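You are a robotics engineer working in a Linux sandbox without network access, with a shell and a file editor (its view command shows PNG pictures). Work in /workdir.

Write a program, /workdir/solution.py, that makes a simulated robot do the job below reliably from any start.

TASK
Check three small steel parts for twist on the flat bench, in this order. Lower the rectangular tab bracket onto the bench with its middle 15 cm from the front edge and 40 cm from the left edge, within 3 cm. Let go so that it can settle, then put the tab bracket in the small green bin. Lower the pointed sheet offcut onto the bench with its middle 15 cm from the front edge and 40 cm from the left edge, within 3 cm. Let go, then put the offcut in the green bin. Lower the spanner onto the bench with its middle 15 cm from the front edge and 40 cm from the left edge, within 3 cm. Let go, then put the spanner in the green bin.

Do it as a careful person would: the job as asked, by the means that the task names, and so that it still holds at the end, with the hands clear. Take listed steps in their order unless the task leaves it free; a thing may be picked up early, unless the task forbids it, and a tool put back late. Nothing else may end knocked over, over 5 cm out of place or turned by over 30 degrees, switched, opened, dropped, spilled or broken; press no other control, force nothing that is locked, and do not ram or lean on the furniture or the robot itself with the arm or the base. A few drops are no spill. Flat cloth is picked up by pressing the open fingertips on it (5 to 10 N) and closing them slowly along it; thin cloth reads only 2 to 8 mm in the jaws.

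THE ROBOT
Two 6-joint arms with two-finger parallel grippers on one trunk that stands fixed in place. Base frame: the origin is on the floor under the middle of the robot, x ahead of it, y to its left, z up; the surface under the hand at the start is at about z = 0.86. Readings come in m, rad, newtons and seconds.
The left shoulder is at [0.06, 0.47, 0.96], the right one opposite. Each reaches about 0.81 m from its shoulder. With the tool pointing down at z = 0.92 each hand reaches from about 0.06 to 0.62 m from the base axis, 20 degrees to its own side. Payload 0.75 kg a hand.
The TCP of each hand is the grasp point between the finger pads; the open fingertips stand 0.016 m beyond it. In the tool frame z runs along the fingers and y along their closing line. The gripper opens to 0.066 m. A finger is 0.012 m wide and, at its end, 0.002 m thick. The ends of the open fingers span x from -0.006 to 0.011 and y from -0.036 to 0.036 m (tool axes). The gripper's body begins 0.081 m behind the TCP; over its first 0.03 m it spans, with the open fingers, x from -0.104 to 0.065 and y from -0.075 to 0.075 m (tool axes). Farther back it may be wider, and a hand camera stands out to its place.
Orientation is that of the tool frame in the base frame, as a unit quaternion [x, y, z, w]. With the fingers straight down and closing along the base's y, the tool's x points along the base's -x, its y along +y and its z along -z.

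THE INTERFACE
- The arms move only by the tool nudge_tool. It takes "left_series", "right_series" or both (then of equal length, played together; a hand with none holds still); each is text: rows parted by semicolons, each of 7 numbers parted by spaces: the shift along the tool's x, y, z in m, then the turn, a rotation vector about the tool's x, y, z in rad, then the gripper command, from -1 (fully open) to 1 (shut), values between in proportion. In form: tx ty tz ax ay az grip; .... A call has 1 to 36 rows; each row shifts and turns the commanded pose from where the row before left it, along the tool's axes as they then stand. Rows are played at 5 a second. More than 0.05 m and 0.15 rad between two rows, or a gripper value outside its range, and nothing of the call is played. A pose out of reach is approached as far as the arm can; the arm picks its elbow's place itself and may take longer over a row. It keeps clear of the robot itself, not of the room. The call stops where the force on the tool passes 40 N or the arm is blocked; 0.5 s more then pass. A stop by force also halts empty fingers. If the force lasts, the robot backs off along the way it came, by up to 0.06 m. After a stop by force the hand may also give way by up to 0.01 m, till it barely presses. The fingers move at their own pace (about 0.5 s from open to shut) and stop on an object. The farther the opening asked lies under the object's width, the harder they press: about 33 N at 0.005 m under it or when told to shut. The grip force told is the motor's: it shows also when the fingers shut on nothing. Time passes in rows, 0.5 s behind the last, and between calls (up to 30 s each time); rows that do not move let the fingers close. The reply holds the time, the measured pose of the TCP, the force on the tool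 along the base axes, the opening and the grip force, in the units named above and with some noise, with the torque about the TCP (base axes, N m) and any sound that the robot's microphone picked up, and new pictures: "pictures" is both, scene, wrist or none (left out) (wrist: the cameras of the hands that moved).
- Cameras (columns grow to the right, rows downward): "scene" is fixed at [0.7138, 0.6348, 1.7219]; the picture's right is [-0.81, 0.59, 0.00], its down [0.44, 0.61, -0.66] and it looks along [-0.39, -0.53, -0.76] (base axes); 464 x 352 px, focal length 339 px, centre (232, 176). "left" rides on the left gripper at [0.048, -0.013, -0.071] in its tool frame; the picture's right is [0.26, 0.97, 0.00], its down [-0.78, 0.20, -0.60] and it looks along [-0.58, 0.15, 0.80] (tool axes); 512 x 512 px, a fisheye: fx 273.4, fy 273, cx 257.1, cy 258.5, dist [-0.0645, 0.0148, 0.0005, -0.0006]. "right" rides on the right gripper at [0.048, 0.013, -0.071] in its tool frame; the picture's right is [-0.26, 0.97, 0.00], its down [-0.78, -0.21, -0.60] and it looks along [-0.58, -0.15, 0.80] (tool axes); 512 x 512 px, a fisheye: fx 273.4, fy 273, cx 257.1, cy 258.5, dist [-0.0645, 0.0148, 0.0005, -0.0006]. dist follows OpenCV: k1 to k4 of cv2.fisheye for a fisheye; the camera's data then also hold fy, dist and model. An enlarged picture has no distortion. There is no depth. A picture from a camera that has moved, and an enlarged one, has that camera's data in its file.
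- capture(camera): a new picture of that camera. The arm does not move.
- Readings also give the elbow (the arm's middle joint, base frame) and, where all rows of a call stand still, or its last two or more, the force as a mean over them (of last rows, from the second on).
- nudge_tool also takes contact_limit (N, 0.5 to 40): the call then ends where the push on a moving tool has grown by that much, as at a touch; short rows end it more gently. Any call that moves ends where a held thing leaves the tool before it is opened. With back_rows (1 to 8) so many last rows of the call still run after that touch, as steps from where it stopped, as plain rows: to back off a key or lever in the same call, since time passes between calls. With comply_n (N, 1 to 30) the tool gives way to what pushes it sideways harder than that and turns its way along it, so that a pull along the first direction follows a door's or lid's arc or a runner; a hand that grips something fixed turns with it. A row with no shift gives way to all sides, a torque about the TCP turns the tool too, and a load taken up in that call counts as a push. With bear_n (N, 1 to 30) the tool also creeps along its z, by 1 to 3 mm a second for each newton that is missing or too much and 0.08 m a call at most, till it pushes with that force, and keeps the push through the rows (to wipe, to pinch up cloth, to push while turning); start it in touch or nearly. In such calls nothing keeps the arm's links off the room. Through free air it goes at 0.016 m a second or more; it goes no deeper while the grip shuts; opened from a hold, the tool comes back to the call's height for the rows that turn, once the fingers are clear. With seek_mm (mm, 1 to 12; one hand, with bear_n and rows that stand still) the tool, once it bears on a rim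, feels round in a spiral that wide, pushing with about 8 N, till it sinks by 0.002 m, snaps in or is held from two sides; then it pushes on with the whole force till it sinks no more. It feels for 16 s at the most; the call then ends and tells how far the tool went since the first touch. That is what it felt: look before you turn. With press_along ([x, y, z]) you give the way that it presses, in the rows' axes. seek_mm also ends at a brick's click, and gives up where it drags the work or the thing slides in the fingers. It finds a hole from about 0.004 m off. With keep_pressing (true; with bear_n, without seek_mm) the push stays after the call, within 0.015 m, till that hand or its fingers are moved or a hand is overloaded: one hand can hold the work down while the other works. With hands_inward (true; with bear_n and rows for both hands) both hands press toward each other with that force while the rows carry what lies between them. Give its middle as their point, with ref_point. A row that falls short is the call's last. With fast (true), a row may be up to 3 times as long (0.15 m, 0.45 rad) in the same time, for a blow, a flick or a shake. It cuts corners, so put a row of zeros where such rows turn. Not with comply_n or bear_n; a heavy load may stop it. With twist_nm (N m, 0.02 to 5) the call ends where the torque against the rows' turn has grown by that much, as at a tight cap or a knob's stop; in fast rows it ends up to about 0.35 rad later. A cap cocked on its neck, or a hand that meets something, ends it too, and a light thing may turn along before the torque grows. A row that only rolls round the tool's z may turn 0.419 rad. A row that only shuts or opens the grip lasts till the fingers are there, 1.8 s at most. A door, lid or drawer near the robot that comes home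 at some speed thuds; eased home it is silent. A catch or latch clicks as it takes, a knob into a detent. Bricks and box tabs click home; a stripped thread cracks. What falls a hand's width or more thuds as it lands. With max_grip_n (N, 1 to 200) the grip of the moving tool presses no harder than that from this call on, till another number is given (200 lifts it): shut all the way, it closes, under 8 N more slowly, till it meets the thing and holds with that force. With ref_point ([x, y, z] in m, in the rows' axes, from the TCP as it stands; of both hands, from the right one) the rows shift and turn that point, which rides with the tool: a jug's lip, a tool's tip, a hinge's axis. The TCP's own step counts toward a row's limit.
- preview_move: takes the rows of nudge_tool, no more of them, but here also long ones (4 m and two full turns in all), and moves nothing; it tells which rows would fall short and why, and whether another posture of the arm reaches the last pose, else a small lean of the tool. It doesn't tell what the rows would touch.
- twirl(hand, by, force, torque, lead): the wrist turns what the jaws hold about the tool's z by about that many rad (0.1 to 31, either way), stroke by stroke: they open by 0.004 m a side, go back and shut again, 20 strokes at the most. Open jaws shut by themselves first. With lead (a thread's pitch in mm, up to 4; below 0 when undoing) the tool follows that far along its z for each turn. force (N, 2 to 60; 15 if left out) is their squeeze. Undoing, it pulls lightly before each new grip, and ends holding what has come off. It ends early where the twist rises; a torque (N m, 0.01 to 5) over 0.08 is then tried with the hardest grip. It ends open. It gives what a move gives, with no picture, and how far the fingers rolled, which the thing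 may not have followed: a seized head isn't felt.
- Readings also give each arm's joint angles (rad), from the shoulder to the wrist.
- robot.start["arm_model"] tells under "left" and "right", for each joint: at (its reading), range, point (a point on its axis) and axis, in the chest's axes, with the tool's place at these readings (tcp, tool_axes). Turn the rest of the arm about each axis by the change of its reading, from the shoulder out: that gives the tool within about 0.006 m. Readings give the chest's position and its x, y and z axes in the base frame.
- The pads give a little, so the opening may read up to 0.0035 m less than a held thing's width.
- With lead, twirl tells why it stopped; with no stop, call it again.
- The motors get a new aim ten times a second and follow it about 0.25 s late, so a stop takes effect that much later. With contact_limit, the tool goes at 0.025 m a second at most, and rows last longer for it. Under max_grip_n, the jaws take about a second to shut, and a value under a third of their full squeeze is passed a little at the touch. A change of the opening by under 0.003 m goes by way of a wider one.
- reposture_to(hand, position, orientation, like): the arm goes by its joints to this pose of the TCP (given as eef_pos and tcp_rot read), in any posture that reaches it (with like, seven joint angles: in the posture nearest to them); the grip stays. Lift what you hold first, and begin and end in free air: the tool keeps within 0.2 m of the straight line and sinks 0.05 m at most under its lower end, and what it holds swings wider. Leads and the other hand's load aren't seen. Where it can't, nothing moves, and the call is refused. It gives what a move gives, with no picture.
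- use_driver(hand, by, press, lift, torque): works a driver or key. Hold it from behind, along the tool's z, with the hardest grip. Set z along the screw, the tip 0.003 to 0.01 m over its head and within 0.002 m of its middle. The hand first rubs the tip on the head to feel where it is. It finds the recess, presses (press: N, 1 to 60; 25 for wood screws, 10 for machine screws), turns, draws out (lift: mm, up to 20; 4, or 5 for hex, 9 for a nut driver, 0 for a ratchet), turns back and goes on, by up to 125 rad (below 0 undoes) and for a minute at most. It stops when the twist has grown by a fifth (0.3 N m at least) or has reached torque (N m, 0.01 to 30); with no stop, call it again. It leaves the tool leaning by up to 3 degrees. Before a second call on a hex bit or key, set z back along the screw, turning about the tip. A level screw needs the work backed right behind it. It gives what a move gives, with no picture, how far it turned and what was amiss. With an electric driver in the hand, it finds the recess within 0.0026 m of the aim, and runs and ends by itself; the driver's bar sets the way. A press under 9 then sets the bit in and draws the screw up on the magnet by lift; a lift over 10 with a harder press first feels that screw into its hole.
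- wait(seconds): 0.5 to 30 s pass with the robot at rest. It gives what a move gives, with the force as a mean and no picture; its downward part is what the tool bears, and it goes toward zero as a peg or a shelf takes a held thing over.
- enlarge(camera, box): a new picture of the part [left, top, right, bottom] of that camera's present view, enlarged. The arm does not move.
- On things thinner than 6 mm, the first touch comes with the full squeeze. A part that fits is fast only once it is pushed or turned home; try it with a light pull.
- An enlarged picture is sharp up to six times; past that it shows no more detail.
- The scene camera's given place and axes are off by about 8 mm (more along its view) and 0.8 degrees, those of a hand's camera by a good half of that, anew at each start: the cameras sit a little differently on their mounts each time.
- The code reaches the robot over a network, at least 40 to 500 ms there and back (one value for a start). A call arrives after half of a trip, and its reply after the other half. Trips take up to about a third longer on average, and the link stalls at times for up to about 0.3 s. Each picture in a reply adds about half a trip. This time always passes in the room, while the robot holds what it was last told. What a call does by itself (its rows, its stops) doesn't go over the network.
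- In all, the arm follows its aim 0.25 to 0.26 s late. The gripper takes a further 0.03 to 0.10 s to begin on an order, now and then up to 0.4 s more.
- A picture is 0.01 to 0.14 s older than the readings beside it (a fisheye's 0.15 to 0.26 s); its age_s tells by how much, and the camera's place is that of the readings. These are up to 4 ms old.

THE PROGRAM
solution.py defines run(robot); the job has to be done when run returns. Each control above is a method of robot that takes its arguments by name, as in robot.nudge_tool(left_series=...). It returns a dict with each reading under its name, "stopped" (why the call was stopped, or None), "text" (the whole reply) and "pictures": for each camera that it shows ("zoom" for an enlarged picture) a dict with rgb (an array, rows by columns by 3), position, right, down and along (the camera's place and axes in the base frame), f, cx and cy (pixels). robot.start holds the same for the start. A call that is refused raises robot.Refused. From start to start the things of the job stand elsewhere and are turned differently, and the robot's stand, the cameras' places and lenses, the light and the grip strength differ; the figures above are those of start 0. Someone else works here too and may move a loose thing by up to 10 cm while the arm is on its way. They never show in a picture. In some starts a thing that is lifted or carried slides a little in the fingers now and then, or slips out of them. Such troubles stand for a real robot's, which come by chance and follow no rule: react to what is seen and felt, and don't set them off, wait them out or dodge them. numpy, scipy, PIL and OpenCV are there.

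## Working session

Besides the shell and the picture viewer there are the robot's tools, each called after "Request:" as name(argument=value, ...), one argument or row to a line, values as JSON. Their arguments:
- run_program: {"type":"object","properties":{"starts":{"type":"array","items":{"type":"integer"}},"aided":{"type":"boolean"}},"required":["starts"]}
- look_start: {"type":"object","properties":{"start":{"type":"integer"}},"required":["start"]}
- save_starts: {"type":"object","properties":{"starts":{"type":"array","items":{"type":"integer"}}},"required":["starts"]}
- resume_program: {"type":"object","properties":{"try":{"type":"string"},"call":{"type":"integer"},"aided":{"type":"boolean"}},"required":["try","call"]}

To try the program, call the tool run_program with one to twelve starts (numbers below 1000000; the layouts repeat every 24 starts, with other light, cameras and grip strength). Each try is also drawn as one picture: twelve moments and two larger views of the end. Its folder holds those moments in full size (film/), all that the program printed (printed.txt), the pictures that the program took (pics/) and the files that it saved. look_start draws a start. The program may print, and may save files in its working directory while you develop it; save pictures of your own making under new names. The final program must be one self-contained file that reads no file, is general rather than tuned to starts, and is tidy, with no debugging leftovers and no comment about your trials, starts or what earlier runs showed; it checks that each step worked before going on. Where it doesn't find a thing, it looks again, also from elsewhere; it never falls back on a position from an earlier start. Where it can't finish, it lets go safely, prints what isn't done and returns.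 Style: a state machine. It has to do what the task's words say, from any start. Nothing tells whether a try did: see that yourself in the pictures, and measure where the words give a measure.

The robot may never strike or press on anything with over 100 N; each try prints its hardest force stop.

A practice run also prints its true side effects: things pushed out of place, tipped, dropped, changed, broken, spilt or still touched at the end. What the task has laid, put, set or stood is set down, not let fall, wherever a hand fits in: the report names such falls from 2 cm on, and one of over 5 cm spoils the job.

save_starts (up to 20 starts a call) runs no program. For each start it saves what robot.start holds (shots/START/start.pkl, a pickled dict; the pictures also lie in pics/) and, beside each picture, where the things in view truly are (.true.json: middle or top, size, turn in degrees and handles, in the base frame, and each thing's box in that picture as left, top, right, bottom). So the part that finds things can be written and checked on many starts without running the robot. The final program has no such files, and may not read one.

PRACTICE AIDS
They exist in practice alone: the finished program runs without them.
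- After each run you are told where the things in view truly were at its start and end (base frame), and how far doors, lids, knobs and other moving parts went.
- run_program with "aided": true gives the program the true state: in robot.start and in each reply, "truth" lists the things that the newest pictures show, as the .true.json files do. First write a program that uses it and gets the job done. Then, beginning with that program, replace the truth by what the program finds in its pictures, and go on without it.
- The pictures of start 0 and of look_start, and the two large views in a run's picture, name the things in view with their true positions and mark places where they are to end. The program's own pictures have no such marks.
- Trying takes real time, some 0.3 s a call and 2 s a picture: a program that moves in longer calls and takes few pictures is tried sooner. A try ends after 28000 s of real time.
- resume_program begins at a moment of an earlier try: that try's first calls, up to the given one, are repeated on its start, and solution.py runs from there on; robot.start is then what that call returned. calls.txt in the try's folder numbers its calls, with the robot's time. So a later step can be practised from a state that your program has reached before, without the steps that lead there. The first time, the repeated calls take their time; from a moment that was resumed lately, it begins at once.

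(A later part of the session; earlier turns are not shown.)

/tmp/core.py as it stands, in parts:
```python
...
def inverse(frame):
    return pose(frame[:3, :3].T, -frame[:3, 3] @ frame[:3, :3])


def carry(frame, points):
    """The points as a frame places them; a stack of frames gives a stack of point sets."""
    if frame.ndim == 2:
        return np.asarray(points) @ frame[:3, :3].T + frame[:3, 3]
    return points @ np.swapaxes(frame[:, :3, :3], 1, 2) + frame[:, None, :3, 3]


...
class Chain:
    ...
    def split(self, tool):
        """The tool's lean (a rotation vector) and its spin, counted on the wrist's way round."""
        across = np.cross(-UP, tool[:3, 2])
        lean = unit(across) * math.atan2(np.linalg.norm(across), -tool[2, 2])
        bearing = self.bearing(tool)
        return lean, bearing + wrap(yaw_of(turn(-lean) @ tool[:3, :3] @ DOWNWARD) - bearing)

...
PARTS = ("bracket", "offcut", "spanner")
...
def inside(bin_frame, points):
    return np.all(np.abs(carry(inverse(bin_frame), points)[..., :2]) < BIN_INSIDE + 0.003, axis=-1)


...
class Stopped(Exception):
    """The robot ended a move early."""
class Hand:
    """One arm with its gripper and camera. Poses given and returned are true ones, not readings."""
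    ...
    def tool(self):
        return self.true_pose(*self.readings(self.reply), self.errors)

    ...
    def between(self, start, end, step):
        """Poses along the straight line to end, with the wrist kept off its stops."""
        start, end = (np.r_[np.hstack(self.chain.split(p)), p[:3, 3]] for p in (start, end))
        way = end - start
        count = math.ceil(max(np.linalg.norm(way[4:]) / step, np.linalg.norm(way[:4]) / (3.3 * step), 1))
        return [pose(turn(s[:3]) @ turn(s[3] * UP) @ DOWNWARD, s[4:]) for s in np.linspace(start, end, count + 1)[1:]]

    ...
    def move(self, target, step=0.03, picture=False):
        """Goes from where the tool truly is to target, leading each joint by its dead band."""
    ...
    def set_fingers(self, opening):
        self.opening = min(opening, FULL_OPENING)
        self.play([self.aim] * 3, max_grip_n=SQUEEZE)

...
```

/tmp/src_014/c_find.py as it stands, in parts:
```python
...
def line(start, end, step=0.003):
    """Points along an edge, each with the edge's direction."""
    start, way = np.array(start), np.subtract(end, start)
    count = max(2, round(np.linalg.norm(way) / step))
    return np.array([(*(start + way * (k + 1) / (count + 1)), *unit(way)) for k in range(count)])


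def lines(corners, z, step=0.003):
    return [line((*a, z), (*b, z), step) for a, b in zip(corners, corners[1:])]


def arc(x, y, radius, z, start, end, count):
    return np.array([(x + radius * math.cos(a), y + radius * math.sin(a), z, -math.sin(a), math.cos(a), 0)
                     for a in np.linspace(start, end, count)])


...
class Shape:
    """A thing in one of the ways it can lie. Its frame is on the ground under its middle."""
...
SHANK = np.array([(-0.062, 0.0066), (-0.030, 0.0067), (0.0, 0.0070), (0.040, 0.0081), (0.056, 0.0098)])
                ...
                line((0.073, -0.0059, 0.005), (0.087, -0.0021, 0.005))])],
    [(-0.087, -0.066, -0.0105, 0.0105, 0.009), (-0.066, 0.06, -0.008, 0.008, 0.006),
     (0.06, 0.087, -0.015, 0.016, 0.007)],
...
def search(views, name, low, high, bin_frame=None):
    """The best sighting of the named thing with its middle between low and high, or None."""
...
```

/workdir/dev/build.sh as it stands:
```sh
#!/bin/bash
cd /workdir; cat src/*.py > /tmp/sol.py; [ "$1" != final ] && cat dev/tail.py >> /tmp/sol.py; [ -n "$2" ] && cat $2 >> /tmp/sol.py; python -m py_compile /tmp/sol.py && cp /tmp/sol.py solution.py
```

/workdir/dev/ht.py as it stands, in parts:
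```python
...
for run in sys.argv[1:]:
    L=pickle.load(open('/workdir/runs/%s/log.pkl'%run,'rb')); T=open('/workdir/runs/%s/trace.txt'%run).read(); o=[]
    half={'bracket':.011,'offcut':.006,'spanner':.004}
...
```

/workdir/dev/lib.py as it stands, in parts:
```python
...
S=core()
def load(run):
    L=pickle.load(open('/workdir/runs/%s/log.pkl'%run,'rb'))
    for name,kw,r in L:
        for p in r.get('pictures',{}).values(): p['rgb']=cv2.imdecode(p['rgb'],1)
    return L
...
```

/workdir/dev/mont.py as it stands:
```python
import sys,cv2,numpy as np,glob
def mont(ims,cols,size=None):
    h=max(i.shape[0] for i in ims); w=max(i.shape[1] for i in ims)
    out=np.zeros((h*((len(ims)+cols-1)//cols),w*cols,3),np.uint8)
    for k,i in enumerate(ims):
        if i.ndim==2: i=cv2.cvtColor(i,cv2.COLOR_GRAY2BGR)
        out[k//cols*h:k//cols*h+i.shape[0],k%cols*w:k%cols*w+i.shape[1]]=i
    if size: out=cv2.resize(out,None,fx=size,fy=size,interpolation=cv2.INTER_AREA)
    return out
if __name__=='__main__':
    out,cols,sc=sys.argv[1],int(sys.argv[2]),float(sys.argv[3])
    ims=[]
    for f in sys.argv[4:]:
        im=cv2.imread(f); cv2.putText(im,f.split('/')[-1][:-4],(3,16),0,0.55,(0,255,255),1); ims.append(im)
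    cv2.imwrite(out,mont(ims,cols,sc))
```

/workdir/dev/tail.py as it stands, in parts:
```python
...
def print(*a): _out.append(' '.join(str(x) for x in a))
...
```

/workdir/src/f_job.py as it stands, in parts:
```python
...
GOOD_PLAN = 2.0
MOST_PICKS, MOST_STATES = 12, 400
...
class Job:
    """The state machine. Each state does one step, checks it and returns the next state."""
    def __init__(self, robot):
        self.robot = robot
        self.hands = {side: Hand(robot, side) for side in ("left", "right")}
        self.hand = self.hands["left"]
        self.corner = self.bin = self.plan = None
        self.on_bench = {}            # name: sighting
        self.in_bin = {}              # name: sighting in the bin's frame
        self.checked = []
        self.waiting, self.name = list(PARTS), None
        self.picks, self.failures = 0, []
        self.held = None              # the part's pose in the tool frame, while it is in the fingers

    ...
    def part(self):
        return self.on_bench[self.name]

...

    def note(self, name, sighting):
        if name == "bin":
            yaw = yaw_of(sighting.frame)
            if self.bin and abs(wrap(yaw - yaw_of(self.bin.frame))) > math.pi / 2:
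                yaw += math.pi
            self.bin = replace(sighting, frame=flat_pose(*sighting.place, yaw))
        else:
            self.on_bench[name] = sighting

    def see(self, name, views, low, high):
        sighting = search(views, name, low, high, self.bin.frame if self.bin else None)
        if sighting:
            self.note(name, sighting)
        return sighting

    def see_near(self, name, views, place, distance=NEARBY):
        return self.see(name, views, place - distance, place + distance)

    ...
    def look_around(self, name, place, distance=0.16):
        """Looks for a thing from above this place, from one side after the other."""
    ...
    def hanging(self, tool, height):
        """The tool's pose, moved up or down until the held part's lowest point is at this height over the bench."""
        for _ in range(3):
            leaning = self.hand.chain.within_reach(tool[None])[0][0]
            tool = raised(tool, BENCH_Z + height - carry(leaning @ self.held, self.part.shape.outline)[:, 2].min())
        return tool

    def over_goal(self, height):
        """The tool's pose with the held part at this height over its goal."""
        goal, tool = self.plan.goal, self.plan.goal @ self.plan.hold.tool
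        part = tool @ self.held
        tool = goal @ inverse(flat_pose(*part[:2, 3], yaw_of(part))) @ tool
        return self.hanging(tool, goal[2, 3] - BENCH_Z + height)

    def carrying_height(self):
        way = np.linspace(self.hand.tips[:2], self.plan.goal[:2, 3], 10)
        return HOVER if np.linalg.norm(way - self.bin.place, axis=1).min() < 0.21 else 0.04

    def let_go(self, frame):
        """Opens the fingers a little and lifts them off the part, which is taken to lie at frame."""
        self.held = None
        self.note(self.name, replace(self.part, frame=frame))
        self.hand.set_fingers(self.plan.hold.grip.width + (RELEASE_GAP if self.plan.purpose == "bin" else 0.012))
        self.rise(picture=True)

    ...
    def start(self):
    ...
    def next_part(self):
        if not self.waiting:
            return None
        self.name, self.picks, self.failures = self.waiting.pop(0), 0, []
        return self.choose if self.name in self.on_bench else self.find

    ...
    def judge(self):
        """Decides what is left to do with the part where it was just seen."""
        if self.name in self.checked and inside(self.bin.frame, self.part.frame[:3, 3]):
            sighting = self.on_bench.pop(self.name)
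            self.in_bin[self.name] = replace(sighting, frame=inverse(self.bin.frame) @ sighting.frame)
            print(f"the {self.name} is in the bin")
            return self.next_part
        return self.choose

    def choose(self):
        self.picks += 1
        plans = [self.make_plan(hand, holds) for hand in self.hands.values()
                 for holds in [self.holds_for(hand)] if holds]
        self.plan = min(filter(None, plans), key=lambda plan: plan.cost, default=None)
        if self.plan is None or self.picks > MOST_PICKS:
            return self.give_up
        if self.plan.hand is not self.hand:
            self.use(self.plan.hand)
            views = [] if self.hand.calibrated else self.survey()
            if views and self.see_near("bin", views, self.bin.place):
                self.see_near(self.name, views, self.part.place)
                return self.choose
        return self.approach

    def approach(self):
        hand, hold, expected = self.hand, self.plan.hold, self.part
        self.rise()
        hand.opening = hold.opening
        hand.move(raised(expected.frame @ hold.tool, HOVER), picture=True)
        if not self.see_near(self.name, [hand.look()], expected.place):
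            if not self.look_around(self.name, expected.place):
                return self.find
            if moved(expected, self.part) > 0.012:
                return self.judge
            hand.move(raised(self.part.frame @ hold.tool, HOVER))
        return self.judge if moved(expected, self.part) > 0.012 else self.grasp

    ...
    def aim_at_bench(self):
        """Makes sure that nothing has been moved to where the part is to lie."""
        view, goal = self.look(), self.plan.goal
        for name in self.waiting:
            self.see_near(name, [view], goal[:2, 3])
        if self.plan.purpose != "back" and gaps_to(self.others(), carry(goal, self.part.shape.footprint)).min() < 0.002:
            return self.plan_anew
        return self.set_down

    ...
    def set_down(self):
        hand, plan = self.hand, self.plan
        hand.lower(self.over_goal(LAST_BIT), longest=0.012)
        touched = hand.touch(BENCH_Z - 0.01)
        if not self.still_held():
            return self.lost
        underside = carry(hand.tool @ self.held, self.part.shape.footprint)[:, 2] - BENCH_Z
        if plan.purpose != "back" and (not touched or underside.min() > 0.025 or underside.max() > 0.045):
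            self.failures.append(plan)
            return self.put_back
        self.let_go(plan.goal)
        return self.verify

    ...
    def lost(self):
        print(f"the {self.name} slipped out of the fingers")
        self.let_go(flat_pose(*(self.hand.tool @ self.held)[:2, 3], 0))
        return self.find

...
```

View /workdir/view/a.png

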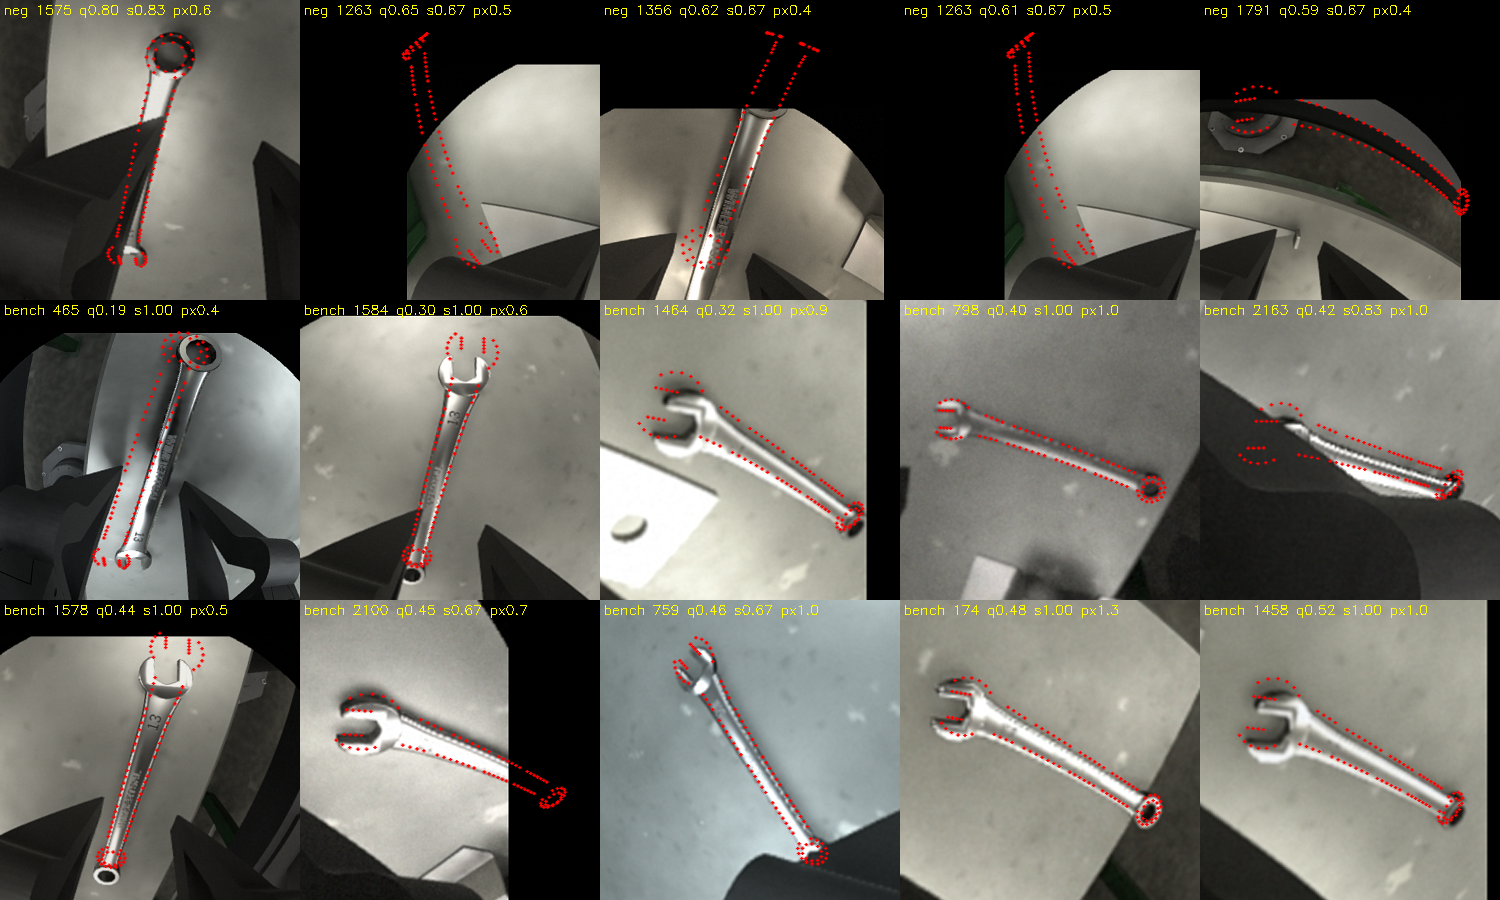

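```bash
cd /workdir && python - <<'E'
def sub(f,a,b,n=1):
    s=open(f).read(); assert s.count(a)>=1,(f,a); open(f,'w').write(s.replace(a,b,n))
f='src/c_find.py'; s=open(f).read()
a=s.index('SHANK = '); b=s.index('    [(-0.087, -0.066')
s=s[:a]+'''SHANK = np.array([(-0.064, 0.0061, -0.0062), (-0.03, 0.0060, -0.0061), (0.0, 0.0062, -0.0064), (0.036, 0.0066, -0.0071),
                  (0.056, 0.0076, -0.0084)])
SPANNER = Shape(
    "spanner", 0.005, 0.58,
    [np.vstack(lines(SHANK[:, (0, side)], 0.004, 0.005)) for side in (1, 2)]
    + [arc(-0.0765, 0, 0.0104, 0.007, 0.5, math.tau - 0.5, 14),
       np.vstack([arc(0.0743, 0.0013, 0.0149, 0.005, *span, 6) for span in ((1.0, 2.3), (-2.2, -0.7))])],
    [arc(-0.0765, 0, 0.007, 0.008, 0, 5.7, 10),
     np.vstack([line((0.071, 0.0074, 0.005), (0.083, 0.0104, 0.005)),
                line((0.073, -0.0057, 0.005), (0.087, -0.0021, 0.005))])],
'''+s[b:]
open(f,'w').write(s)
f='src/f_job.py'
sub(f,'''        sighting = search(views, name, low, high, self.bin.frame if self.bin else None)
''','''        low = np.clip(low, (self.corner[0, 3] - 0.01, -1), np.subtract(high, 0.01))
        sighting = search(views, name, low, high, self.bin.frame if self.bin else None)
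''')
sub(f,'''            if not self.look_around(self.name, expected.place):
                return self.find
''','''            if not self.look_around(self.name, expected.place):
                del self.on_bench[self.name]
                return self.find
''')
sub(f,"self.see_near(name, [view], goal[:2, 3])","self.see_near(name, [view], goal[:2, 3], 0.1)")
E
cd dev && cat > sl.py <<'E'
from lib import *
# true pose of the held part relative to the tool, per carry
for run in sys.argv[1:]:
    L=pickle.load(open('/workdir/runs/%s/log.pkl'%run,'rb')); ev=pickle.load(open('/workdir/runs/%s/ev.pkl'%run,'rb')); err={e[2]:e[5] for e in ev}
    class R: start=L[0][2]
    H={s:S.Hand(R,s) for s in err}; o=[]; cur=[]
    def flush():
        if len(cur)>1:
            d=np.array([c[2] for c in cur]); t=np.array([c[3] for c in cur]); dd=np.abs(d-d[0]).max(0)*1e3
            if dd.max()>3.5 or np.ptp(t[:-1])>4: o.append('%s %s d%s tilt%s'%(cur[0][1],[c[0] for c in cur],((d-d[0])[1:]*1e3).round().astype(int).tolist(),t.tolist()))
        cur.clear()
    for k,(n,kw,r) in enumerate(L):
        side=[s for s in H if r[s+'_grip_force']>5 and r[s+'_gripper_width']>.0005]
        if not side: flush(); continue
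        h=H[side[0]]; h.errors=err[side[0]]; h.reply=r
        for t in r.get('truth') or []:
            nm=t['name'].split()[-1]
            if nm in ('bracket','offcut','spanner') and 'goal' not in t['name'] and np.linalg.norm(h.tips-t['centre'])<.05 and r.get('pictures'):
                cur.append((k,nm,S.carry(S.inverse(h.tool),t['centre']),t['tilt']))
    if o: print(run,'\n    '.join(o))
E
python sl.py $(cd ../runs; ls -d 013_* 014_* 015_*) | cut -c1-190
```

```text
013_start0 bracket [78, 79, 80, 81, 82, 83, 84, 85, 86, 87, 88, 89, 90, 91, 92, 93, 94, 95, 96, 97, 98, 99, 100, 101, 102, 103, 104, 105, 106, 107, 108, 109, 110, 111, 112, 113, 114, 115, 11
    offcut [243, 244, 245, 246, 247, 263, 263] d[[0, -1, -1], [0, -1, 0], [0, -3, 0], [7, 6, 0], [-22, -78, -6], [1, -2, 0]] tilt[2, 1, 1, 1, 0, 0, 1]
    spanner [332, 333, 346, 346, 346] d[[-3, -19, -1], [37, -26, -7], [-15, 32, -2], [-4, -17, -1]] tilt[3, 1, 0, 0, 0]
013_start12 bracket [44, 45, 55] d[[-1, -29, 0], [-1, -29, 1]] tilt[2, 2, 1]
    offcut [97, 98, 107] d[[7, 12, -2], [6, 14, -2]] tilt[1, 7, 4]
    spanner [123, 124, 130] d[[0, -7, 1], [0, -7, 1]] tilt[0, 3, 1]
    spanner [147, 148, 168, 168, 168] d[[10, -7, 0], [31, -21, -9], [12, 31, 0], [11, -7, -2]] tilt[2, 11, 0, 0, 5]
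013_start2 bracket [19, 20, 28] d[[4, -1, 0], [3, -1, 0]] tilt[1, 1, 1]
    bracket [44, 46, 58] d[[-33, 20, -3], [-32, 20, -4]] tilt[2, 7, 2]
    offcut [107, 108, 119, 119] d[[4, 26, 2], [-4, 32, -5], [6, 26, 0]] tilt[1, 5, 0, 1]
    spanner [148, 149, 157] d[[2, -6, 1], [2, -7, 1]] tilt[1, 0, 1]
    spanner [172, 174, 182, 182, 182] d[[-7, -34, 3], [-7, -20, -2], [-16, -27, 3], [-6, -35, 2]] tilt[2, 8, 0, 3, 2]
013_start3 bracket [46, 47, 48, 64] d[[4, -11, -3], [6, -4, -1], [4, -11, 3]] tilt[1, 7, 7, 4]
    offcut [106, 107, 116] d[[-4, 1, -2], [-4, -1, -1]] tilt[2, 13, 10]
    spanner [156, 157, 171, 171, 171] d[[-2, 7, -2], [-4, -16, -6], [-46, 29, 16], [-4, 7, 0]] tilt[2, 12, 0, 0, 0]
013_start4 bracket [44, 47, 48, 49, 50] d[[-16, 2, -8], [-5, -23, -2], [8, -13, -2], [-17, -16, -1]] tilt[1, 5, 47, 42, 42]
    offcut [89, 90, 92, 93, 94, 106] d[[-3, -6, -1], [-3, -6, 0], [-3, -6, -1], [-3, -6, 0], [-3, -6, 0]] tilt[1, 12, 9, 9, 12, 8]
    spanner [150, 151, 160, 160, 160] d[[3, -5, -2], [-37, 4, 10], [5, -12, -1], [3, -6, -2]] tilt[1, 9, 0, 0, 3]
013_start5 bracket [19, 20, 27] d[[-5, 5, 1], [-4, 5, 0]] tilt[1, 0, 0]
    bracket [41, 42, 43, 44, 45, 47, 59] d[[0, -4, -1], [0, -5, -1], [0, -5, -1], [0, -5, -1], [-9, -10, 1], [-9, -9, 2]] tilt[2, 7, 7, 6, 6, 2, 1]
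    spanner [149, 150, 159, 159, 159] d[[-4, 2, 0], [-7, -21, -4], [-26, 43, 3], [-4, 2, 0]] tilt[2, 5, 0, 0, 0]
014_start0 bracket [79, 80, 92] d[[11, 3, 1], [12, 3, -1]] tilt[1, 7, 2]
    offcut [162, 163, 176, 176] d[[7, -14, 0], [32, 63, -6], [6, -14, 0]] tilt[1, 2, 0, 0]
    spanner [244, 245, 261, 261] d[[10, -5, -2], [-28, 7, -4], [11, -6, -2]] tilt[5, 1, 0, 1]
014_start10 bracket [47, 48, 59] d[[2, -1, -1], [1, -1, -1]] tilt[1, 7, 2]
    offcut [103, 104, 113] d[[-1, 0, -1], [-1, 0, -1]] tilt[2, 9, 7]
    spanner [156, 158, 174, 174] d[[-8, -2, -4], [-39, 6, -23], [-8, -2, -3]] tilt[2, 12, 0, 4]
014_start11 bracket [45, 46, 57] d[[-1, -1, 0], [-1, -1, 0]] tilt[1, 6, 0]
    spanner [151, 153, 166, 166] d[[-10, -16, -1], [4, 4, 0], [-9, -15, -1]] tilt[1, 1, 0, 0]
014_start13 spanner [166, 167, 180, 180, 180] d[[-16, 7, 5], [-45, -13, 13], [-6, 20, 1], [-16, 8, 4]] tilt[2, 10, 0, 0, 1]
014_start14 spanner [160, 161, 171, 171, 171] d[[-1, 3, -1], [-4, -13, -4], [-16, 34, 3], [0, 3, 0]] tilt[1, 2, 0, 0, 0]
014_start15 bracket [49, 50, 62] d[[-2, -2, -2], [-3, -3, -3]] tilt[1, 6, 1]
    offcut [103, 105, 118] d[[-5, -18, -1], [-5, -17, -2]] tilt[0, 1, 1]
    spanner [134, 135, 144] d[[0, 5, 0], [0, 5, -1]] tilt[1, 1, 1]
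    spanner [160, 162, 175, 175] d[[-18, 9, -4], [-50, -14, -13], [-18, 8, -4]] tilt[2, 2, 0, 1]
014_start17 offcut [166, 168, 170, 171, 172, 184, 184] d[[4, -4, 1], [5, -3, 1], [5, -3, 0], [4, -5, 2], [-41, -17, -2], [5, -5, 2]] tilt[2, 4, 15, 16, 8, 0, 1]
    spanner [258, 259, 274, 274, 274] d[[2, -1, 1], [6, -20, 2], [21, 26, 2], [3, 0, 2]] tilt[1, 11, 0, 1, 5]
014_start4 bracket [47, 49, 50, 51, 52, 65] d[[-17, 19, -9], [-8, -7, -4], [4, 2, -4], [-20, 1, -4], [-17, 18, -9]] tilt[1, 8, 38, 29, 29, 3]
    spanner [167, 168, 177, 177] d[[18, 5, -3], [27, 2, -6], [19, 5, -3]] tilt[2, 1, 0, 1]
    spanner [193, 194, 206] d[[0, 7, -1], [-1, 8, -1]] tilt[2, 2, 1]
    spanner [256, 257, 269, 269] d[[7, -8, -3], [16, 14, -2], [7, -8, -2]] tilt[1, 15, 0, 9]
014_start6 bracket [75, 76, 86] d[[-6, -3, -1], [-5, -4, -1]] tilt[0, 6, 0]
    offcut [131, 133, 145] d[[10, -10, -3], [9, -10, -3]] tilt[1, 2, 0]
    spanner [188, 189, 201, 201] d[[0, 2, -2], [12, -43, -3], [0, 2, -2]] tilt[1, 4, 0, 3]
014_start7 bracket [47, 49, 59] d[[7, -10, 4], [7, -10, 4]] tilt[1, 6, 1]
    offcut [106, 107, 118, 118] d[[-5, -7, -2], [-18, -1, -12], [-5, -7, -3]] tilt[2, 10, 0, 7]
    spanner [161, 163, 178, 178, 178] d[[6, 10, -1], [11, 29, -4], [-2, 19, 4], [7, 10, -1]] tilt[2, 17, 0, 0, 4]
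014_start8 bracket [53, 54, 66] d[[8, 0, -3], [9, 0, -4]] tilt[1, 3, 1]
    offcut [111, 112, 123] d[[-4, -1, 1], [-4, -1, 1]] tilt[2, 8, 3]
    spanner [169, 171, 184, 184, 184] d[[5, 11, 0], [-27, 3, 3], [-8, 43, 2], [6, 11, 0]] tilt[2, 6, 0, 1, 1]
014_start9 bracket [20, 21, 29] d[[0, -1, 4], [1, -1, 4]] tilt[1, 3, 3]
    bracket [45, 46, 57] d[[2, -5, -1], [2, -5, -1]] tilt[1, 5, 1]
    offcut [99, 100, 111] d[[-2, 0, 2], [-3, 0, -1]] tilt[1, 6, 4]
    spanner [128, 129, 137] d[[-1, -4, 0], [-1, -3, 1]] tilt[1, 1, 2]
    spanner [188, 189, 202, 202, 202] d[[3, -5, 0], [23, -10, -5], [12, -14, -1], [2, -5, 0]] tilt[3, 1, 0, 0, 2]
015_start16 bracket [45, 46, 47, 59] d[[-1, 0, 0], [-1, -11, -2], [-1, -11, -1]] tilt[1, 0, 10, 5]
    offcut [103, 104, 105, 114, 114] d[[0, 1, 0], [-2, 0, 0], [35, 16, -22], [-1, 0, 0]] tilt[2, 0, 7, 0, 5]
    spanner [157, 158, 159, 171, 171, 171] d[[0, 0, 0], [0, 6, -2], [-11, -2, -1], [-45, 24, 14], [1, 6, -1]] tilt[1, 1, 12, 0, 5, 3]
015_start18 bracket [48, 49, 50, 63] d[[0, 0, -1], [2, 2, 1], [2, 2, 1]] tilt[2, 0, 8, 1]
    offcut [107, 108, 109, 120] d[[1, 0, 0], [3, 0, 0], [2, 2, 0]] tilt[2, 1, 12, 8]
    spanner [167, 168, 170, 187, 187] d[[0, 1, 1], [2, -3, 3], [-31, 2, -19], [2, -3, 3]] tilt[2, 0, 13, 0, 4]
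015_start19 offcut [104, 105, 106, 117] d[[0, 0, -1], [-1, 0, -1], [0, -2, -3]] tilt[1, 2, 9, 5]
    spanner [174, 175, 176, 190, 190, 190] d[[0, 1, 0], [-1, 1, -1], [-25, 2, 0], [-19, 31, 2], [-1, 0, -2]] tilt[2, 1, 2, 0, 0, 0]
015_start20 bracket [20, 21, 22, 31] d[[-1, 0, 0], [-9, 7, 1], [-8, 6, 0]] tilt[1, 0, 1, 0]
    bracket [48, 49, 51, 63] d[[0, 0, 0], [-10, 22, -2], [-10, 22, -3]] tilt[1, 0, 5, 1]
    offcut [109, 110, 111, 123] d[[0, 0, 0], [-3, 0, 2], [34, 47, -22]] tilt[1, 0, 6, 0]
    spanner [168, 169, 170, 183, 183] d[[0, -1, 0], [2, -19, 2], [7, 2, -3], [1, -18, 1]] tilt[1, 1, 12, 0, 3]
015_start21 offcut [107, 108, 109, 121] d[[0, 0, 0], [1, 0, 0], [0, 0, -1]] tilt[1, 0, 9, 4]
    spanner [177, 178, 180, 195, 195, 195] d[[-1, 0, 1], [-5, 0, 1], [-27, 1, -1], [-20, 28, 3], [-5, 0, 0]] tilt[2, 1, 13, 0, 0, 3]
015_start22 bracket [21, 22, 30] d[[4, -1, -2], [4, -2, -2]] tilt[0, 1, 0]
    bracket [47, 48, 49, 64] d[[0, 0, 0], [1, -5, -1], [0, -4, 0]] tilt[1, 0, 4, 1]
    offcut [108, 109, 110, 121, 121] d[[0, -1, 0], [6, 16, 3], [9, 21, -1], [7, 15, 0]] tilt[1, 0, 4, 0, 1]
    spanner [138, 139, 147] d[[-1, -6, 0], [-2, -5, -1]] tilt[1, 2, 1]
    spanner [164, 165, 166, 180, 180, 180] d[[0, -1, 0], [12, -9, -2], [27, -13, -9], [22, -10, -4], [12, -8, -2]] tilt[1, 1, 12, 0, 1, 3]
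015_start23 bracket [47, 48, 49, 61] d[[1, 0, 0], [7, 5, 0], [7, 6, 0]] tilt[1, 1, 0, 0]
    bracket [82, 83, 84, 98] d[[0, 0, 1], [-11, 2, 0], [-9, 2, -1]] tilt[1, 2, 1, 0]
    offcut [141, 142, 143, 153, 153] d[[0, 0, 0], [5, -9, 3], [39, 24, 39], [4, -9, 3]] tilt[1, 0, 9, 5, 12]
    spanner [245, 246, 247, 248, 267, 267, 267] d[[0, -1, 0], [4, 2, 1], [-2, 1, 1], [49, 13, -4], [-9, -1, 3], [5, 2, 1]] tilt[3, 5, 0, 1, 4, 0, 2]
015_start25 bracket [47, 48, 50, 64] d[[0, 0, 0], [2, -12, 1], [2, -12, 1]] tilt[1, 3, 7, 2]
    offcut [109, 110, 111, 123, 123] d[[0, 0, 0], [-6, -6, -4], [-17, -3, -13], [-5, -6, -5]] tilt[1, 1, 9, 0, 7]
    spanner [165, 166, 168, 183, 183, 183] d[[0, 0, -1], [7, 4, -4], [10, 24, -4], [4, 12, 2], [9, 4, -2]] tilt[1, 1, 18, 0, 0, 5]
015_start30 bracket [47, 48, 49, 61] d[[0, -1, 0], [-5, -3, 0], [-5, -3, -1]] tilt[1, 0, 6, 0]
    offcut [102, 104, 114] d[[9, -9, -2], [9, -10, -2]] tilt[1, 2, 0]
    spanner [177, 178, 191, 191] d[[0, 3, 0], [12, -46, -5], [0, 3, -1]] tilt[1, 1, 0, 2]
015_start34 bracket [47, 48, 49, 60] d[[0, 0, 0], [2, -1, 0], [3, -1, -2]] tilt[1, 0, 8, 2]
    offcut [104, 105, 106, 118] d[[-1, -1, 0], [-2, 0, 0], [0, 0, 0]] tilt[2, 1, 11, 8]
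    spanner [159, 160, 162, 180, 180] d[[0, 0, 0], [-8, -2, -3], [29, -25, 19], [-9, -2, -5]] tilt[1, 2, 10, 0, 2]
015_start4 bracket [47, 48, 49, 62] d[[0, 0, -1], [-16, -3, 11], [-16, -4, 12]] tilt[1, 0, 5, 2]
    offcut [78, 79, 80, 81, 89] d[[-1, -1, 1], [1, 10, 1], [-3, -4, 1], [-2, -4, 1]] tilt[1, 1, 1, 0, 0]
    offcut [105, 106, 109, 110, 124] d[[0, 0, 0], [7, 5, 3], [-18, 3, 3], [29, 40, -24]] tilt[1, 0, 24, 24, 0]
    spanner [202, 203, 204, 220, 220] d[[0, 0, 0], [0, 0, 2], [-19, -6, -1], [0, -1, 1]] tilt[2, 3, 4, 0, 0]
015_start41 bracket [83, 84, 85, 86, 87, 99] d[[0, 0, -1], [0, -1, 1], [1, 1, 1], [0, 0, 0], [1, 0, 0]] tilt[1, 4, 1, 6, 13, 7]
    offcut [147, 148, 149, 162] d[[0, 0, 0], [0, 0, 0], [0, -1, 0]] tilt[1, 1, 10, 5]
    spanner [211, 212, 213, 224, 224, 224] d[[0, 1, 0], [-1, 1, 0], [-6, -18, 0], [-17, 32, 10], [-1, 0, 0]] tilt[1, 1, 13, 0, 0, 4]
```

```bash
cd /workdir/dev && cat > spot.py <<'E'
from lib import *
import re
for run in sys.argv[1:]:
    L=pickle.load(open('/workdir/runs/%s/log.pkl'%run,'rb')); last={}; o=[]; names=['bracket','offcut','spanner']
    for k,(n,kw,r) in enumerate(L):
        for t in r.get('truth') or []:
            if 'goal' not in t['name']: last[t['name'].split()[-1]]=t
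        if n=='wait' and 'bench' in last:
            b=last['bench']; spot=np.array([b['centre'][0]-b['size'][1]/2+.15,b['centre'][1]+b['size'][0]/2-.4]); nm=names.pop(0)
            o.append('%.0f'%(1e3*np.linalg.norm(last[nm]['centre'][:2]-spot)))
    T=open('/workdir/runs/%s/trace.txt'%run).read(); est=re.findall(r'lies (\d+) mm',T); jumps=[]; prev=None
    for l in T.split('\n'):
        if l.startswith('['):
            cur=l
            if '] grasp' in l: prev=np.zeros(6)
        if 'in hand' in l:
            v=np.array(l[l.index('[')+1:l.index(']')].split(),float); d=v-prev; prev=v
            if np.abs(d[3:]).max()>3.9 or np.abs(d[:3]).max()>4.5: jumps.append('%s %s'%(cur[:22],d.round().astype(int)))
    print(run[4:],'true',o,'est',est,*jumps)
E
python spot.py $(cd ../runs; ls -d 015_*)
```

```text
start16 true ['8', '4', '2'] est ['9', '5', '3']
start18 true ['6', '5', '4'] est ['6', '4', '2'] [106] lift offcut l [ 0 -6  0 -2  0  0] [174] set_down spanner [ 0  2  0 -5  0  0]
start19 true ['4', '5', '3'] est ['1', '3', '4']
start20 true ['4', '4', '0'] est ['3', '4', '1']
start21 true ['5', '4', '4'] est ['2', '1', '1']
start22 true ['5', '2', '1'] est ['6', '2', '2'] [107] lift offcut l [ 0 -5  0  0  0 -1]
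start23 true ['5', '6', '4'] est ['1', '4', '4']
start25 true ['8', '2', '2'] est ['7', '3', '3']
start30 true ['7', '2', '1'] est ['7', '1', '2']
start34 true ['8', '3', '4'] est ['7', '0', '4']
start4 true ['3', '15', '2'] est ['5', '13', '2']
start41 true ['6', '7', '2'] est ['6', '4', '4']
```

```bash
cd /workdir && python - <<'E'
def sub(f,a,b,n=1):
    s=open(f).read(); assert s.count(a)>=1,(f,a); open(f,'w').write(s.replace(a,b,n))
f='src/f_job.py'
sub(f,'''        """Decides what is left to do with the part where it was just seen."""
        if self.name in self.checked and inside(self.bin.frame, self.part.frame[:3, 3]):
            sighting = self.on_bench.pop(self.name)
            self.in_bin[self.name] = replace(sighting, frame=inverse(self.bin.frame) @ sighting.frame)
            print(f"the {self.name} is in the bin")
            return self.next_part
        return self.choose
''','''        """Decides what is left to do with the part where it was just seen."""
        return self.tick_off if self.binned() and not self.fell else self.choose

    def tick_off(self):
        sighting = self.on_bench.pop(self.name)
        self.in_bin[self.name] = replace(sighting, frame=inverse(self.bin.frame) @ sighting.frame)
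        print(f"the {self.name} is in the bin")
        return self.next_part
''')
sub(f,'''    def note(self, name, sighting):''','''    def binned(self):
        return self.name in self.checked and inside(self.bin.frame, self.part.frame[:3, 3])

    def note(self, name, sighting):''')
sub(f,'''        if self.plan is None or self.picks > MOST_PICKS:
            return self.give_up
''','''        if self.plan is None or self.picks > MOST_PICKS:
            return self.tick_off if self.binned() else self.give_up
        if self.binned() and (self.plan.cost > GOOD_PLAN or len(self.failures) > 1):
            return self.tick_off
''')
sub(f,'''        self.let_go(plan.goal)
''','''        self.fell = False
        self.let_go(plan.goal)
''')
sub(f,'''slipped out of the fingers")
''','''slipped out of the fingers")
        self.fell = True
''')
sub(f,'''        self.picks, self.failures = 0, []
''','''        self.picks, self.failures, self.fell = 0, [], False
''')
sub(f,'''        self.name, self.picks, self.failures = self.waiting.pop(0), 0, []
''','''        self.name = self.waiting.pop(0)
        self.picks, self.failures, self.fell = 0, [], False
''')
E
cat > dev/inject.py <<'E'

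_co=Job.carry_over
def _inj(job):
    if not hasattr(job,'rng'): job.rng=np.random.default_rng(int(job.robot.start['pictures']['left']['rgb'].sum())%100000); job.dropped=[]; job.victim=job.rng.permutation(PARTS)
    key=(job.name,job.plan.purpose)
    if key not in job.dropped and key in ((job.victim[0],'bin'),(job.victim[1],'bin'),(job.victim[2],'check')):
        job.dropped.append(key); h=job.hand; W=h.between(h.tool,job.hanging(job.over_goal(0),job.carrying_height()),.01)
        f=job.rng.uniform(.35,1) if key[1]=='bin' else job.rng.uniform(0,1); h.move(W[min(int(f*len(W)),len(W)-1)],step=.02)
        print('    INJECT',key,'%.2f'%f,carry(inverse(job.bin.frame),(h.tool@job.held)[:3,3]).round(3))
        h.set_fingers(job.plan.hold.grip.width+.006); h.set_fingers(0); raise Stopped('inj')
    return _co(job)
Job.carry_over=_inj
E
dev/build.sh dev dev/inject.py && echo built
```

```text
built
```

Request:
run_program(
  starts=[26,27,29,31,32,33,35,36],
  aided=true,
)

```text
start 26: the program ran to its end; ended at 534 s after 271 calls; force stops 0; side effects: offcut was dropped, not set down; spanner was dropped, not set down; steel offcut was let fall 8 cm into its place; spanner was let fall 10 cm into its place; picture: runs/016_start26/film.png
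truly, at the start (base frame, m): steel tab bracket middle [0.401, 0.362, 0.871], turned -90.0 degrees; steel work bench middle [0.65, -0.55, 0.43], turned -90.0 degrees; small green bin middle [0.422, -0.044, 0.89], turned 100.0 degrees; steel offcut middle [0.371, 0.151, 0.866], turned -90.0 degrees; spanner middle [0.508, 0.511, 0.864], turned -90.0 degrees
truly, at the end (base frame, m): steel tab bracket middle [0.437, -0.08, 0.876], turned 175.0 degrees; steel work bench middle [0.65, -0.55, 0.43], turned -90.0 degrees; small green bin middle [0.422, -0.044, 0.89], turned 100.0 degrees; steel offcut middle [0.457, -0.036, 0.872], turned -81.0 degrees; spanner middle [0.424, -0.046, 0.873], turned 131.0 degrees
truly, parts that move: part sensor plunger slides from 0 (shut) to 6 (open) mm: -0 at the start, -0 to -0 on the way, -0 at the end
a move was cut short: inj; the bracket slipped out of the fingers; a move was cut short: inj; the offcut slipped out of the fingers; a move was cut short: inj; the spanner slipped out of the fingers {'grasp': 10, 'try_again': 1, 'lost': 3, 'put_back': 1, 'recover': 3, 'find': 4, 'look_around': 8}

start 27: the program ran to its end; ended at 470 s after 259 calls; force stops 0; side effects: none; picture: runs/016_start27/film.png
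truly, at the start (base frame, m): steel tab bracket middle [0.413, 0.293, 0.871], turned -90.0 degrees; steel work bench middle [0.7, -0.6, 0.43], turned -90.0 degrees; small green bin middle [0.433, -0.058, 0.89], turned -25.0 degrees; steel offcut middle [0.403, 0.123, 0.866], turned -90.0 degrees; spanner middle [0.481, 0.442, 0.864], turned -90.0 degrees
truly, at the end (base frame, m): steel tab bracket middle [0.425, -0.047, 0.876], turned -116.0 degrees; steel work bench middle [0.7, -0.6, 0.43], turned -90.0 degrees; small green bin middle [0.434, -0.059, 0.89], turned -25.0 degrees; steel offcut middle [0.437, -0.044, 0.873], turned -9.0 degrees; spanner middle [0.433, -0.057, 0.872], turned -55.0 degrees
a move was cut short: inj; the bracket slipped out of the fingers; a move was cut short: inj; the offcut slipped out of the fingers; a move was cut short: inj; the spanner slipped out of the fingers {'grasp': 11, 'try_again': 2, 'lost': 3, 'recover': 3, 'find': 3, 'look_around': 5}

start 29: the program ran to its end; ended at 601 s after 270 calls; force stops 0; side effects: none; picture: runs/016_start29/film.png
truly, at the start (base frame, m): steel tab bracket middle [0.324, 0.366, 0.871], turned -90.0 degrees; steel work bench middle [0.65, -0.55, 0.43], turned -90.0 degrees; small green bin middle [0.395, -0.003, 0.89], turned 87.0 degrees; steel offcut middle [0.414, 0.175, 0.866], turned -90.0 degrees; spanner middle [0.335, 0.516, 0.864], turned -90.0 degrees; part sensor plunger middle [0.628, -0.5, 0.905], slid to -0.0 (shut 0.0, open 0.006)
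truly, at the end (base frame, m): steel tab bracket middle [0.408, 0.039, 0.876], turned -154.0 degrees; steel work bench middle [0.65, -0.55, 0.43], turned -90.0 degrees; small green bin middle [0.397, -0.005, 0.89], turned 87.0 degrees; steel offcut middle [0.415, 0.058, 0.894], turned -83.0 degrees; spanner middle [0.398, -0.004, 0.87], turned -124.0 degrees; part sensor plunger middle [0.628, -0.5, 0.905], slid to -0.0 (shut 0.0, open 0.006)
truly, parts that move: part sensor plunger slides from 0 (shut) to 6 (open) mm: -0 at the start, -0 to -0 on the way, -0 at the end
a move was cut short: inj; the bracket slipped out of the fingers; a move was cut short: inj; the offcut slipped out of the fingers; a move was cut short: inj; the spanner slipped out of the fingers {'grasp': 8, 'lost': 3, 'plan_anew': 1, 'recover': 3, 'find': 6, 'look_around': 8}

start 31: the program ran to its end; ended at 636 s after 248 calls; force stops 0; side effects: bracket was dropped, not set down; steel tab bracket was let fall 8 cm into its place; picture: runs/016_start31/film.png
truly, at the start (base frame, m): steel tab bracket middle [0.46, 0.327, 0.871], turned -90.0 degrees; steel work bench middle [0.65, -0.6, 0.43], turned -90.0 degrees; small green bin middle [0.396, -0.085, 0.89], turned 91.0 degrees; steel offcut middle [0.422, 0.068, 0.866], turned -90.0 degrees; spanner middle [0.442, 0.495, 0.864], turned -90.0 degrees
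truly, at the end (base frame, m): steel tab bracket middle [0.416, 0.067, 0.874], turned 179.0 degrees; steel work bench middle [0.65, -0.6, 0.43], turned -90.0 degrees; small green bin middle [0.395, -0.087, 0.89], turned 92.0 degrees; steel offcut middle [0.427, 0.068, 0.866], turned -87.0 degrees; spanner middle [0.397, -0.089, 0.872], turned 123.0 degrees
truly, parts that move: part sensor plunger slides from 0 (shut) to 6 (open) mm: -0 at the start, -0 to -0 on the way, -0 at the end
lipped out of the fingers; the bracket could not be taken where it is due; the offcut was not found; a move was cut short: inj; the spanner slipped out of the fingers; not done: the bracket is not in the bin; not done: the offcut was not laid on the check spot; not done: the offcut is not in the bin {'grasp': 10, 'try_again': 4, 'lost': 2, 'put_back': 1, 'plan_anew': 1, 'recover': 2, 'find': 4, 'look_around': 8}

start 32: the program ran to its end; ended at 429 s after 202 calls; force stops 0; side effects: offcut was dropped, not set down; steel offcut was let fall 6 cm into its place; spanner was let fall 4 cm into its place; picture: runs/016_start32/film.png
truly, at the start (base frame, m): steel tab bracket middle [0.479, 0.328, 0.871], turned -90.0 degrees; steel work bench middle [0.7, -0.6, 0.43], turned -90.0 degrees; small green bin middle [0.414, -0.027, 0.89], turned 98.0 degrees; steel offcut middle [0.357, 0.151, 0.866], turned -90.0 degrees; spanner middle [0.401, 0.274, 0.864], turned -90.0 degrees
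truly, at the end (base frame, m): steel tab bracket middle [0.426, -0.058, 0.876], turned 173.0 degrees; steel work bench middle [0.7, -0.6, 0.43], turned -90.0 degrees; small green bin middle [0.414, -0.027, 0.89], turned 98.0 degrees; steel offcut middle [0.449, 0.013, 0.871], turned -94.0 degrees; spanner middle [0.428, 0.006, 0.924], turned 152.0 degrees
truly, parts that move: part sensor plunger slides from 0 (shut) to 6 (open) mm: -0 at the start, -0 to -0 on the way, -0 at the end
a move was cut short: inj; the bracket slipped out of the fingers; a move was cut short: inj; the offcut slipped out of the fingers; a move was cut short: inj; the spanner slipped out of the fingers; the spanner was not found; not done: the spanner is not in the bin {'grasp': 7, 'lost': 3, 'recover': 3, 'find': 3, 'look_around': 4}

start 33: the program ran to its end; ended at 630 s after 294 calls; force stops 0; side effects: steel offcut was let fall 4 cm into its place; picture: runs/016_start33/film.png
truly, at the start (base frame, m): steel tab bracket middle [0.295, 0.3, 0.871], turned -90.0 degrees; steel work bench middle [0.6, -0.6, 0.43], turned -90.0 degrees; small green bin middle [0.361, -0.097, 0.89], turned 23.0 degrees; steel offcut middle [0.41, 0.071, 0.866], turned -90.0 degrees; spanner middle [0.295, 0.468, 0.864], turned -90.0 degrees
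truly, at the end (base frame, m): steel tab bracket middle [0.352, -0.076, 0.876], turned 23.0 degrees; steel work bench middle [0.6, -0.6, 0.43], turned -90.0 degrees; small green bin middle [0.357, -0.097, 0.89], turned 24.0 degrees; steel offcut middle [0.412, -0.036, 0.89], turned -152.0 degrees; spanner middle [0.358, -0.098, 0.87], turned 173.0 degrees; part sensor plunger middle [0.578, -0.55, 0.905], slid to -0.0 (shut 0.0, open 0.006)
truly, parts that move: part sensor plunger slides from 0 (shut) to 6 (open) mm: -0 at the start, -0 to -0 on the way, -0 at the end; red jig clamp arm turns from -3 (shut) to 91 (open) degrees: 88 at the start, 88 to 88 on the way, 88 at the end
a move was cut short: inj; the bracket slipped out of the fingers; a move was cut short: inj; the offcut slipped out of the fingers; the offcut was not found; a move was cut short: inj; the spanner slipped out of the fingers; not done: the offcut is not in the bin {'grasp': 10, 'try_again': 1, 'lost': 3, 'recover': 3, 'find': 5, 'look_around': 8}

start 35: the program ran to its end; ended at 470 s after 228 calls; force stops 0; side effects: spanner was dropped, not set down; spanner was let fall 7 cm into its place; picture: runs/016_start35/film.png
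truly, at the start (base frame, m): steel tab bracket middle [0.257, 0.341, 0.871], turned -90.0 degrees; steel work bench middle [0.6, -0.6, 0.43], turned -90.0 degrees; small green bin middle [0.305, -0.032, 0.89], turned 96.0 degrees; steel offcut middle [0.297, 0.203, 0.866], turned -90.0 degrees; spanner middle [0.322, 0.348, 0.864], turned -90.0 degrees; steel cross member middle [0.644, 0.51, 0.879], turned -2.0 degrees
truly, at the end (base frame, m): steel tab bracket middle [0.292, -0.05, 0.876], turned 9.0 degrees; steel work bench middle [0.6, -0.6, 0.43], turned -90.0 degrees; small green bin middle [0.296, -0.028, 0.89], turned 98.0 degrees; steel offcut middle [0.278, 0.012, 0.871], turned 68.0 degrees; spanner middle [0.297, -0.027, 0.87], turned -112.0 degrees; part sensor plunger middle [0.578, -0.55, 0.905], slid to -0.0 (shut 0.0, open 0.006); steel cross member middle [0.644, 0.51, 0.879], turned -2.0 degrees
truly, parts that move: part sensor plunger slides from 0 (shut) to 6 (open) mm: -0 at the start, -0 to -0 on the way, -0 at the end; red jig clamp arm turns from -3 (shut) to 91 (open) degrees: 88 at the start, 88 to 88 on the way, 88 at the end
a move was cut short: inj; the bracket slipped out of the fingers; a move was cut short: inj; the offcut slipped out of the fingers; a move was cut short: inj; the spanner slipped out of the fingers {'grasp': 8, 'lost': 3, 'plan_anew': 1, 'recover': 3, 'find': 3, 'look_around': 3}

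start 36: the program ran to its end; ended at 512 s after 250 calls; force stops 0; side effects: none; picture: runs/016_start36/film.png
truly, at the start (base frame, m): steel tab bracket middle [0.321, 0.292, 0.871], turned -90.0 degrees; steel work bench middle [0.65, -0.6, 0.43], turned -90.0 degrees; small green bin middle [0.41, -0.04, 0.89], turned -32.0 degrees; steel offcut middle [0.343, 0.174, 0.866], turned -90.0 degrees; spanner middle [0.395, 0.532, 0.864], turned -90.0 degrees
truly, at the end (base frame, m): steel tab bracket middle [0.378, -0.057, 0.876], turned 149.0 degrees; steel work bench middle [0.65, -0.6, 0.43], turned -90.0 degrees; small green bin middle [0.405, -0.033, 0.89], turned -31.0 degrees; steel offcut middle [0.396, -0.028, 0.871], turned 153.0 degrees; spanner middle [0.405, -0.035, 0.87], turned 119.0 degrees
truly, parts that move: part sensor plunger slides from 0 (shut) to 6 (open) mm: -0 at the start, -0 to -0 on the way, -0 at the end
a move was cut short: inj; the bracket slipped out of the fingers; a move was cut short: inj; the offcut slipped out of the fingers; a move was cut short: inj; the spanner slipped out of the fingers {'grasp': 9, 'lost': 3, 'recover': 3, 'find': 3, 'look_around': 5}
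```

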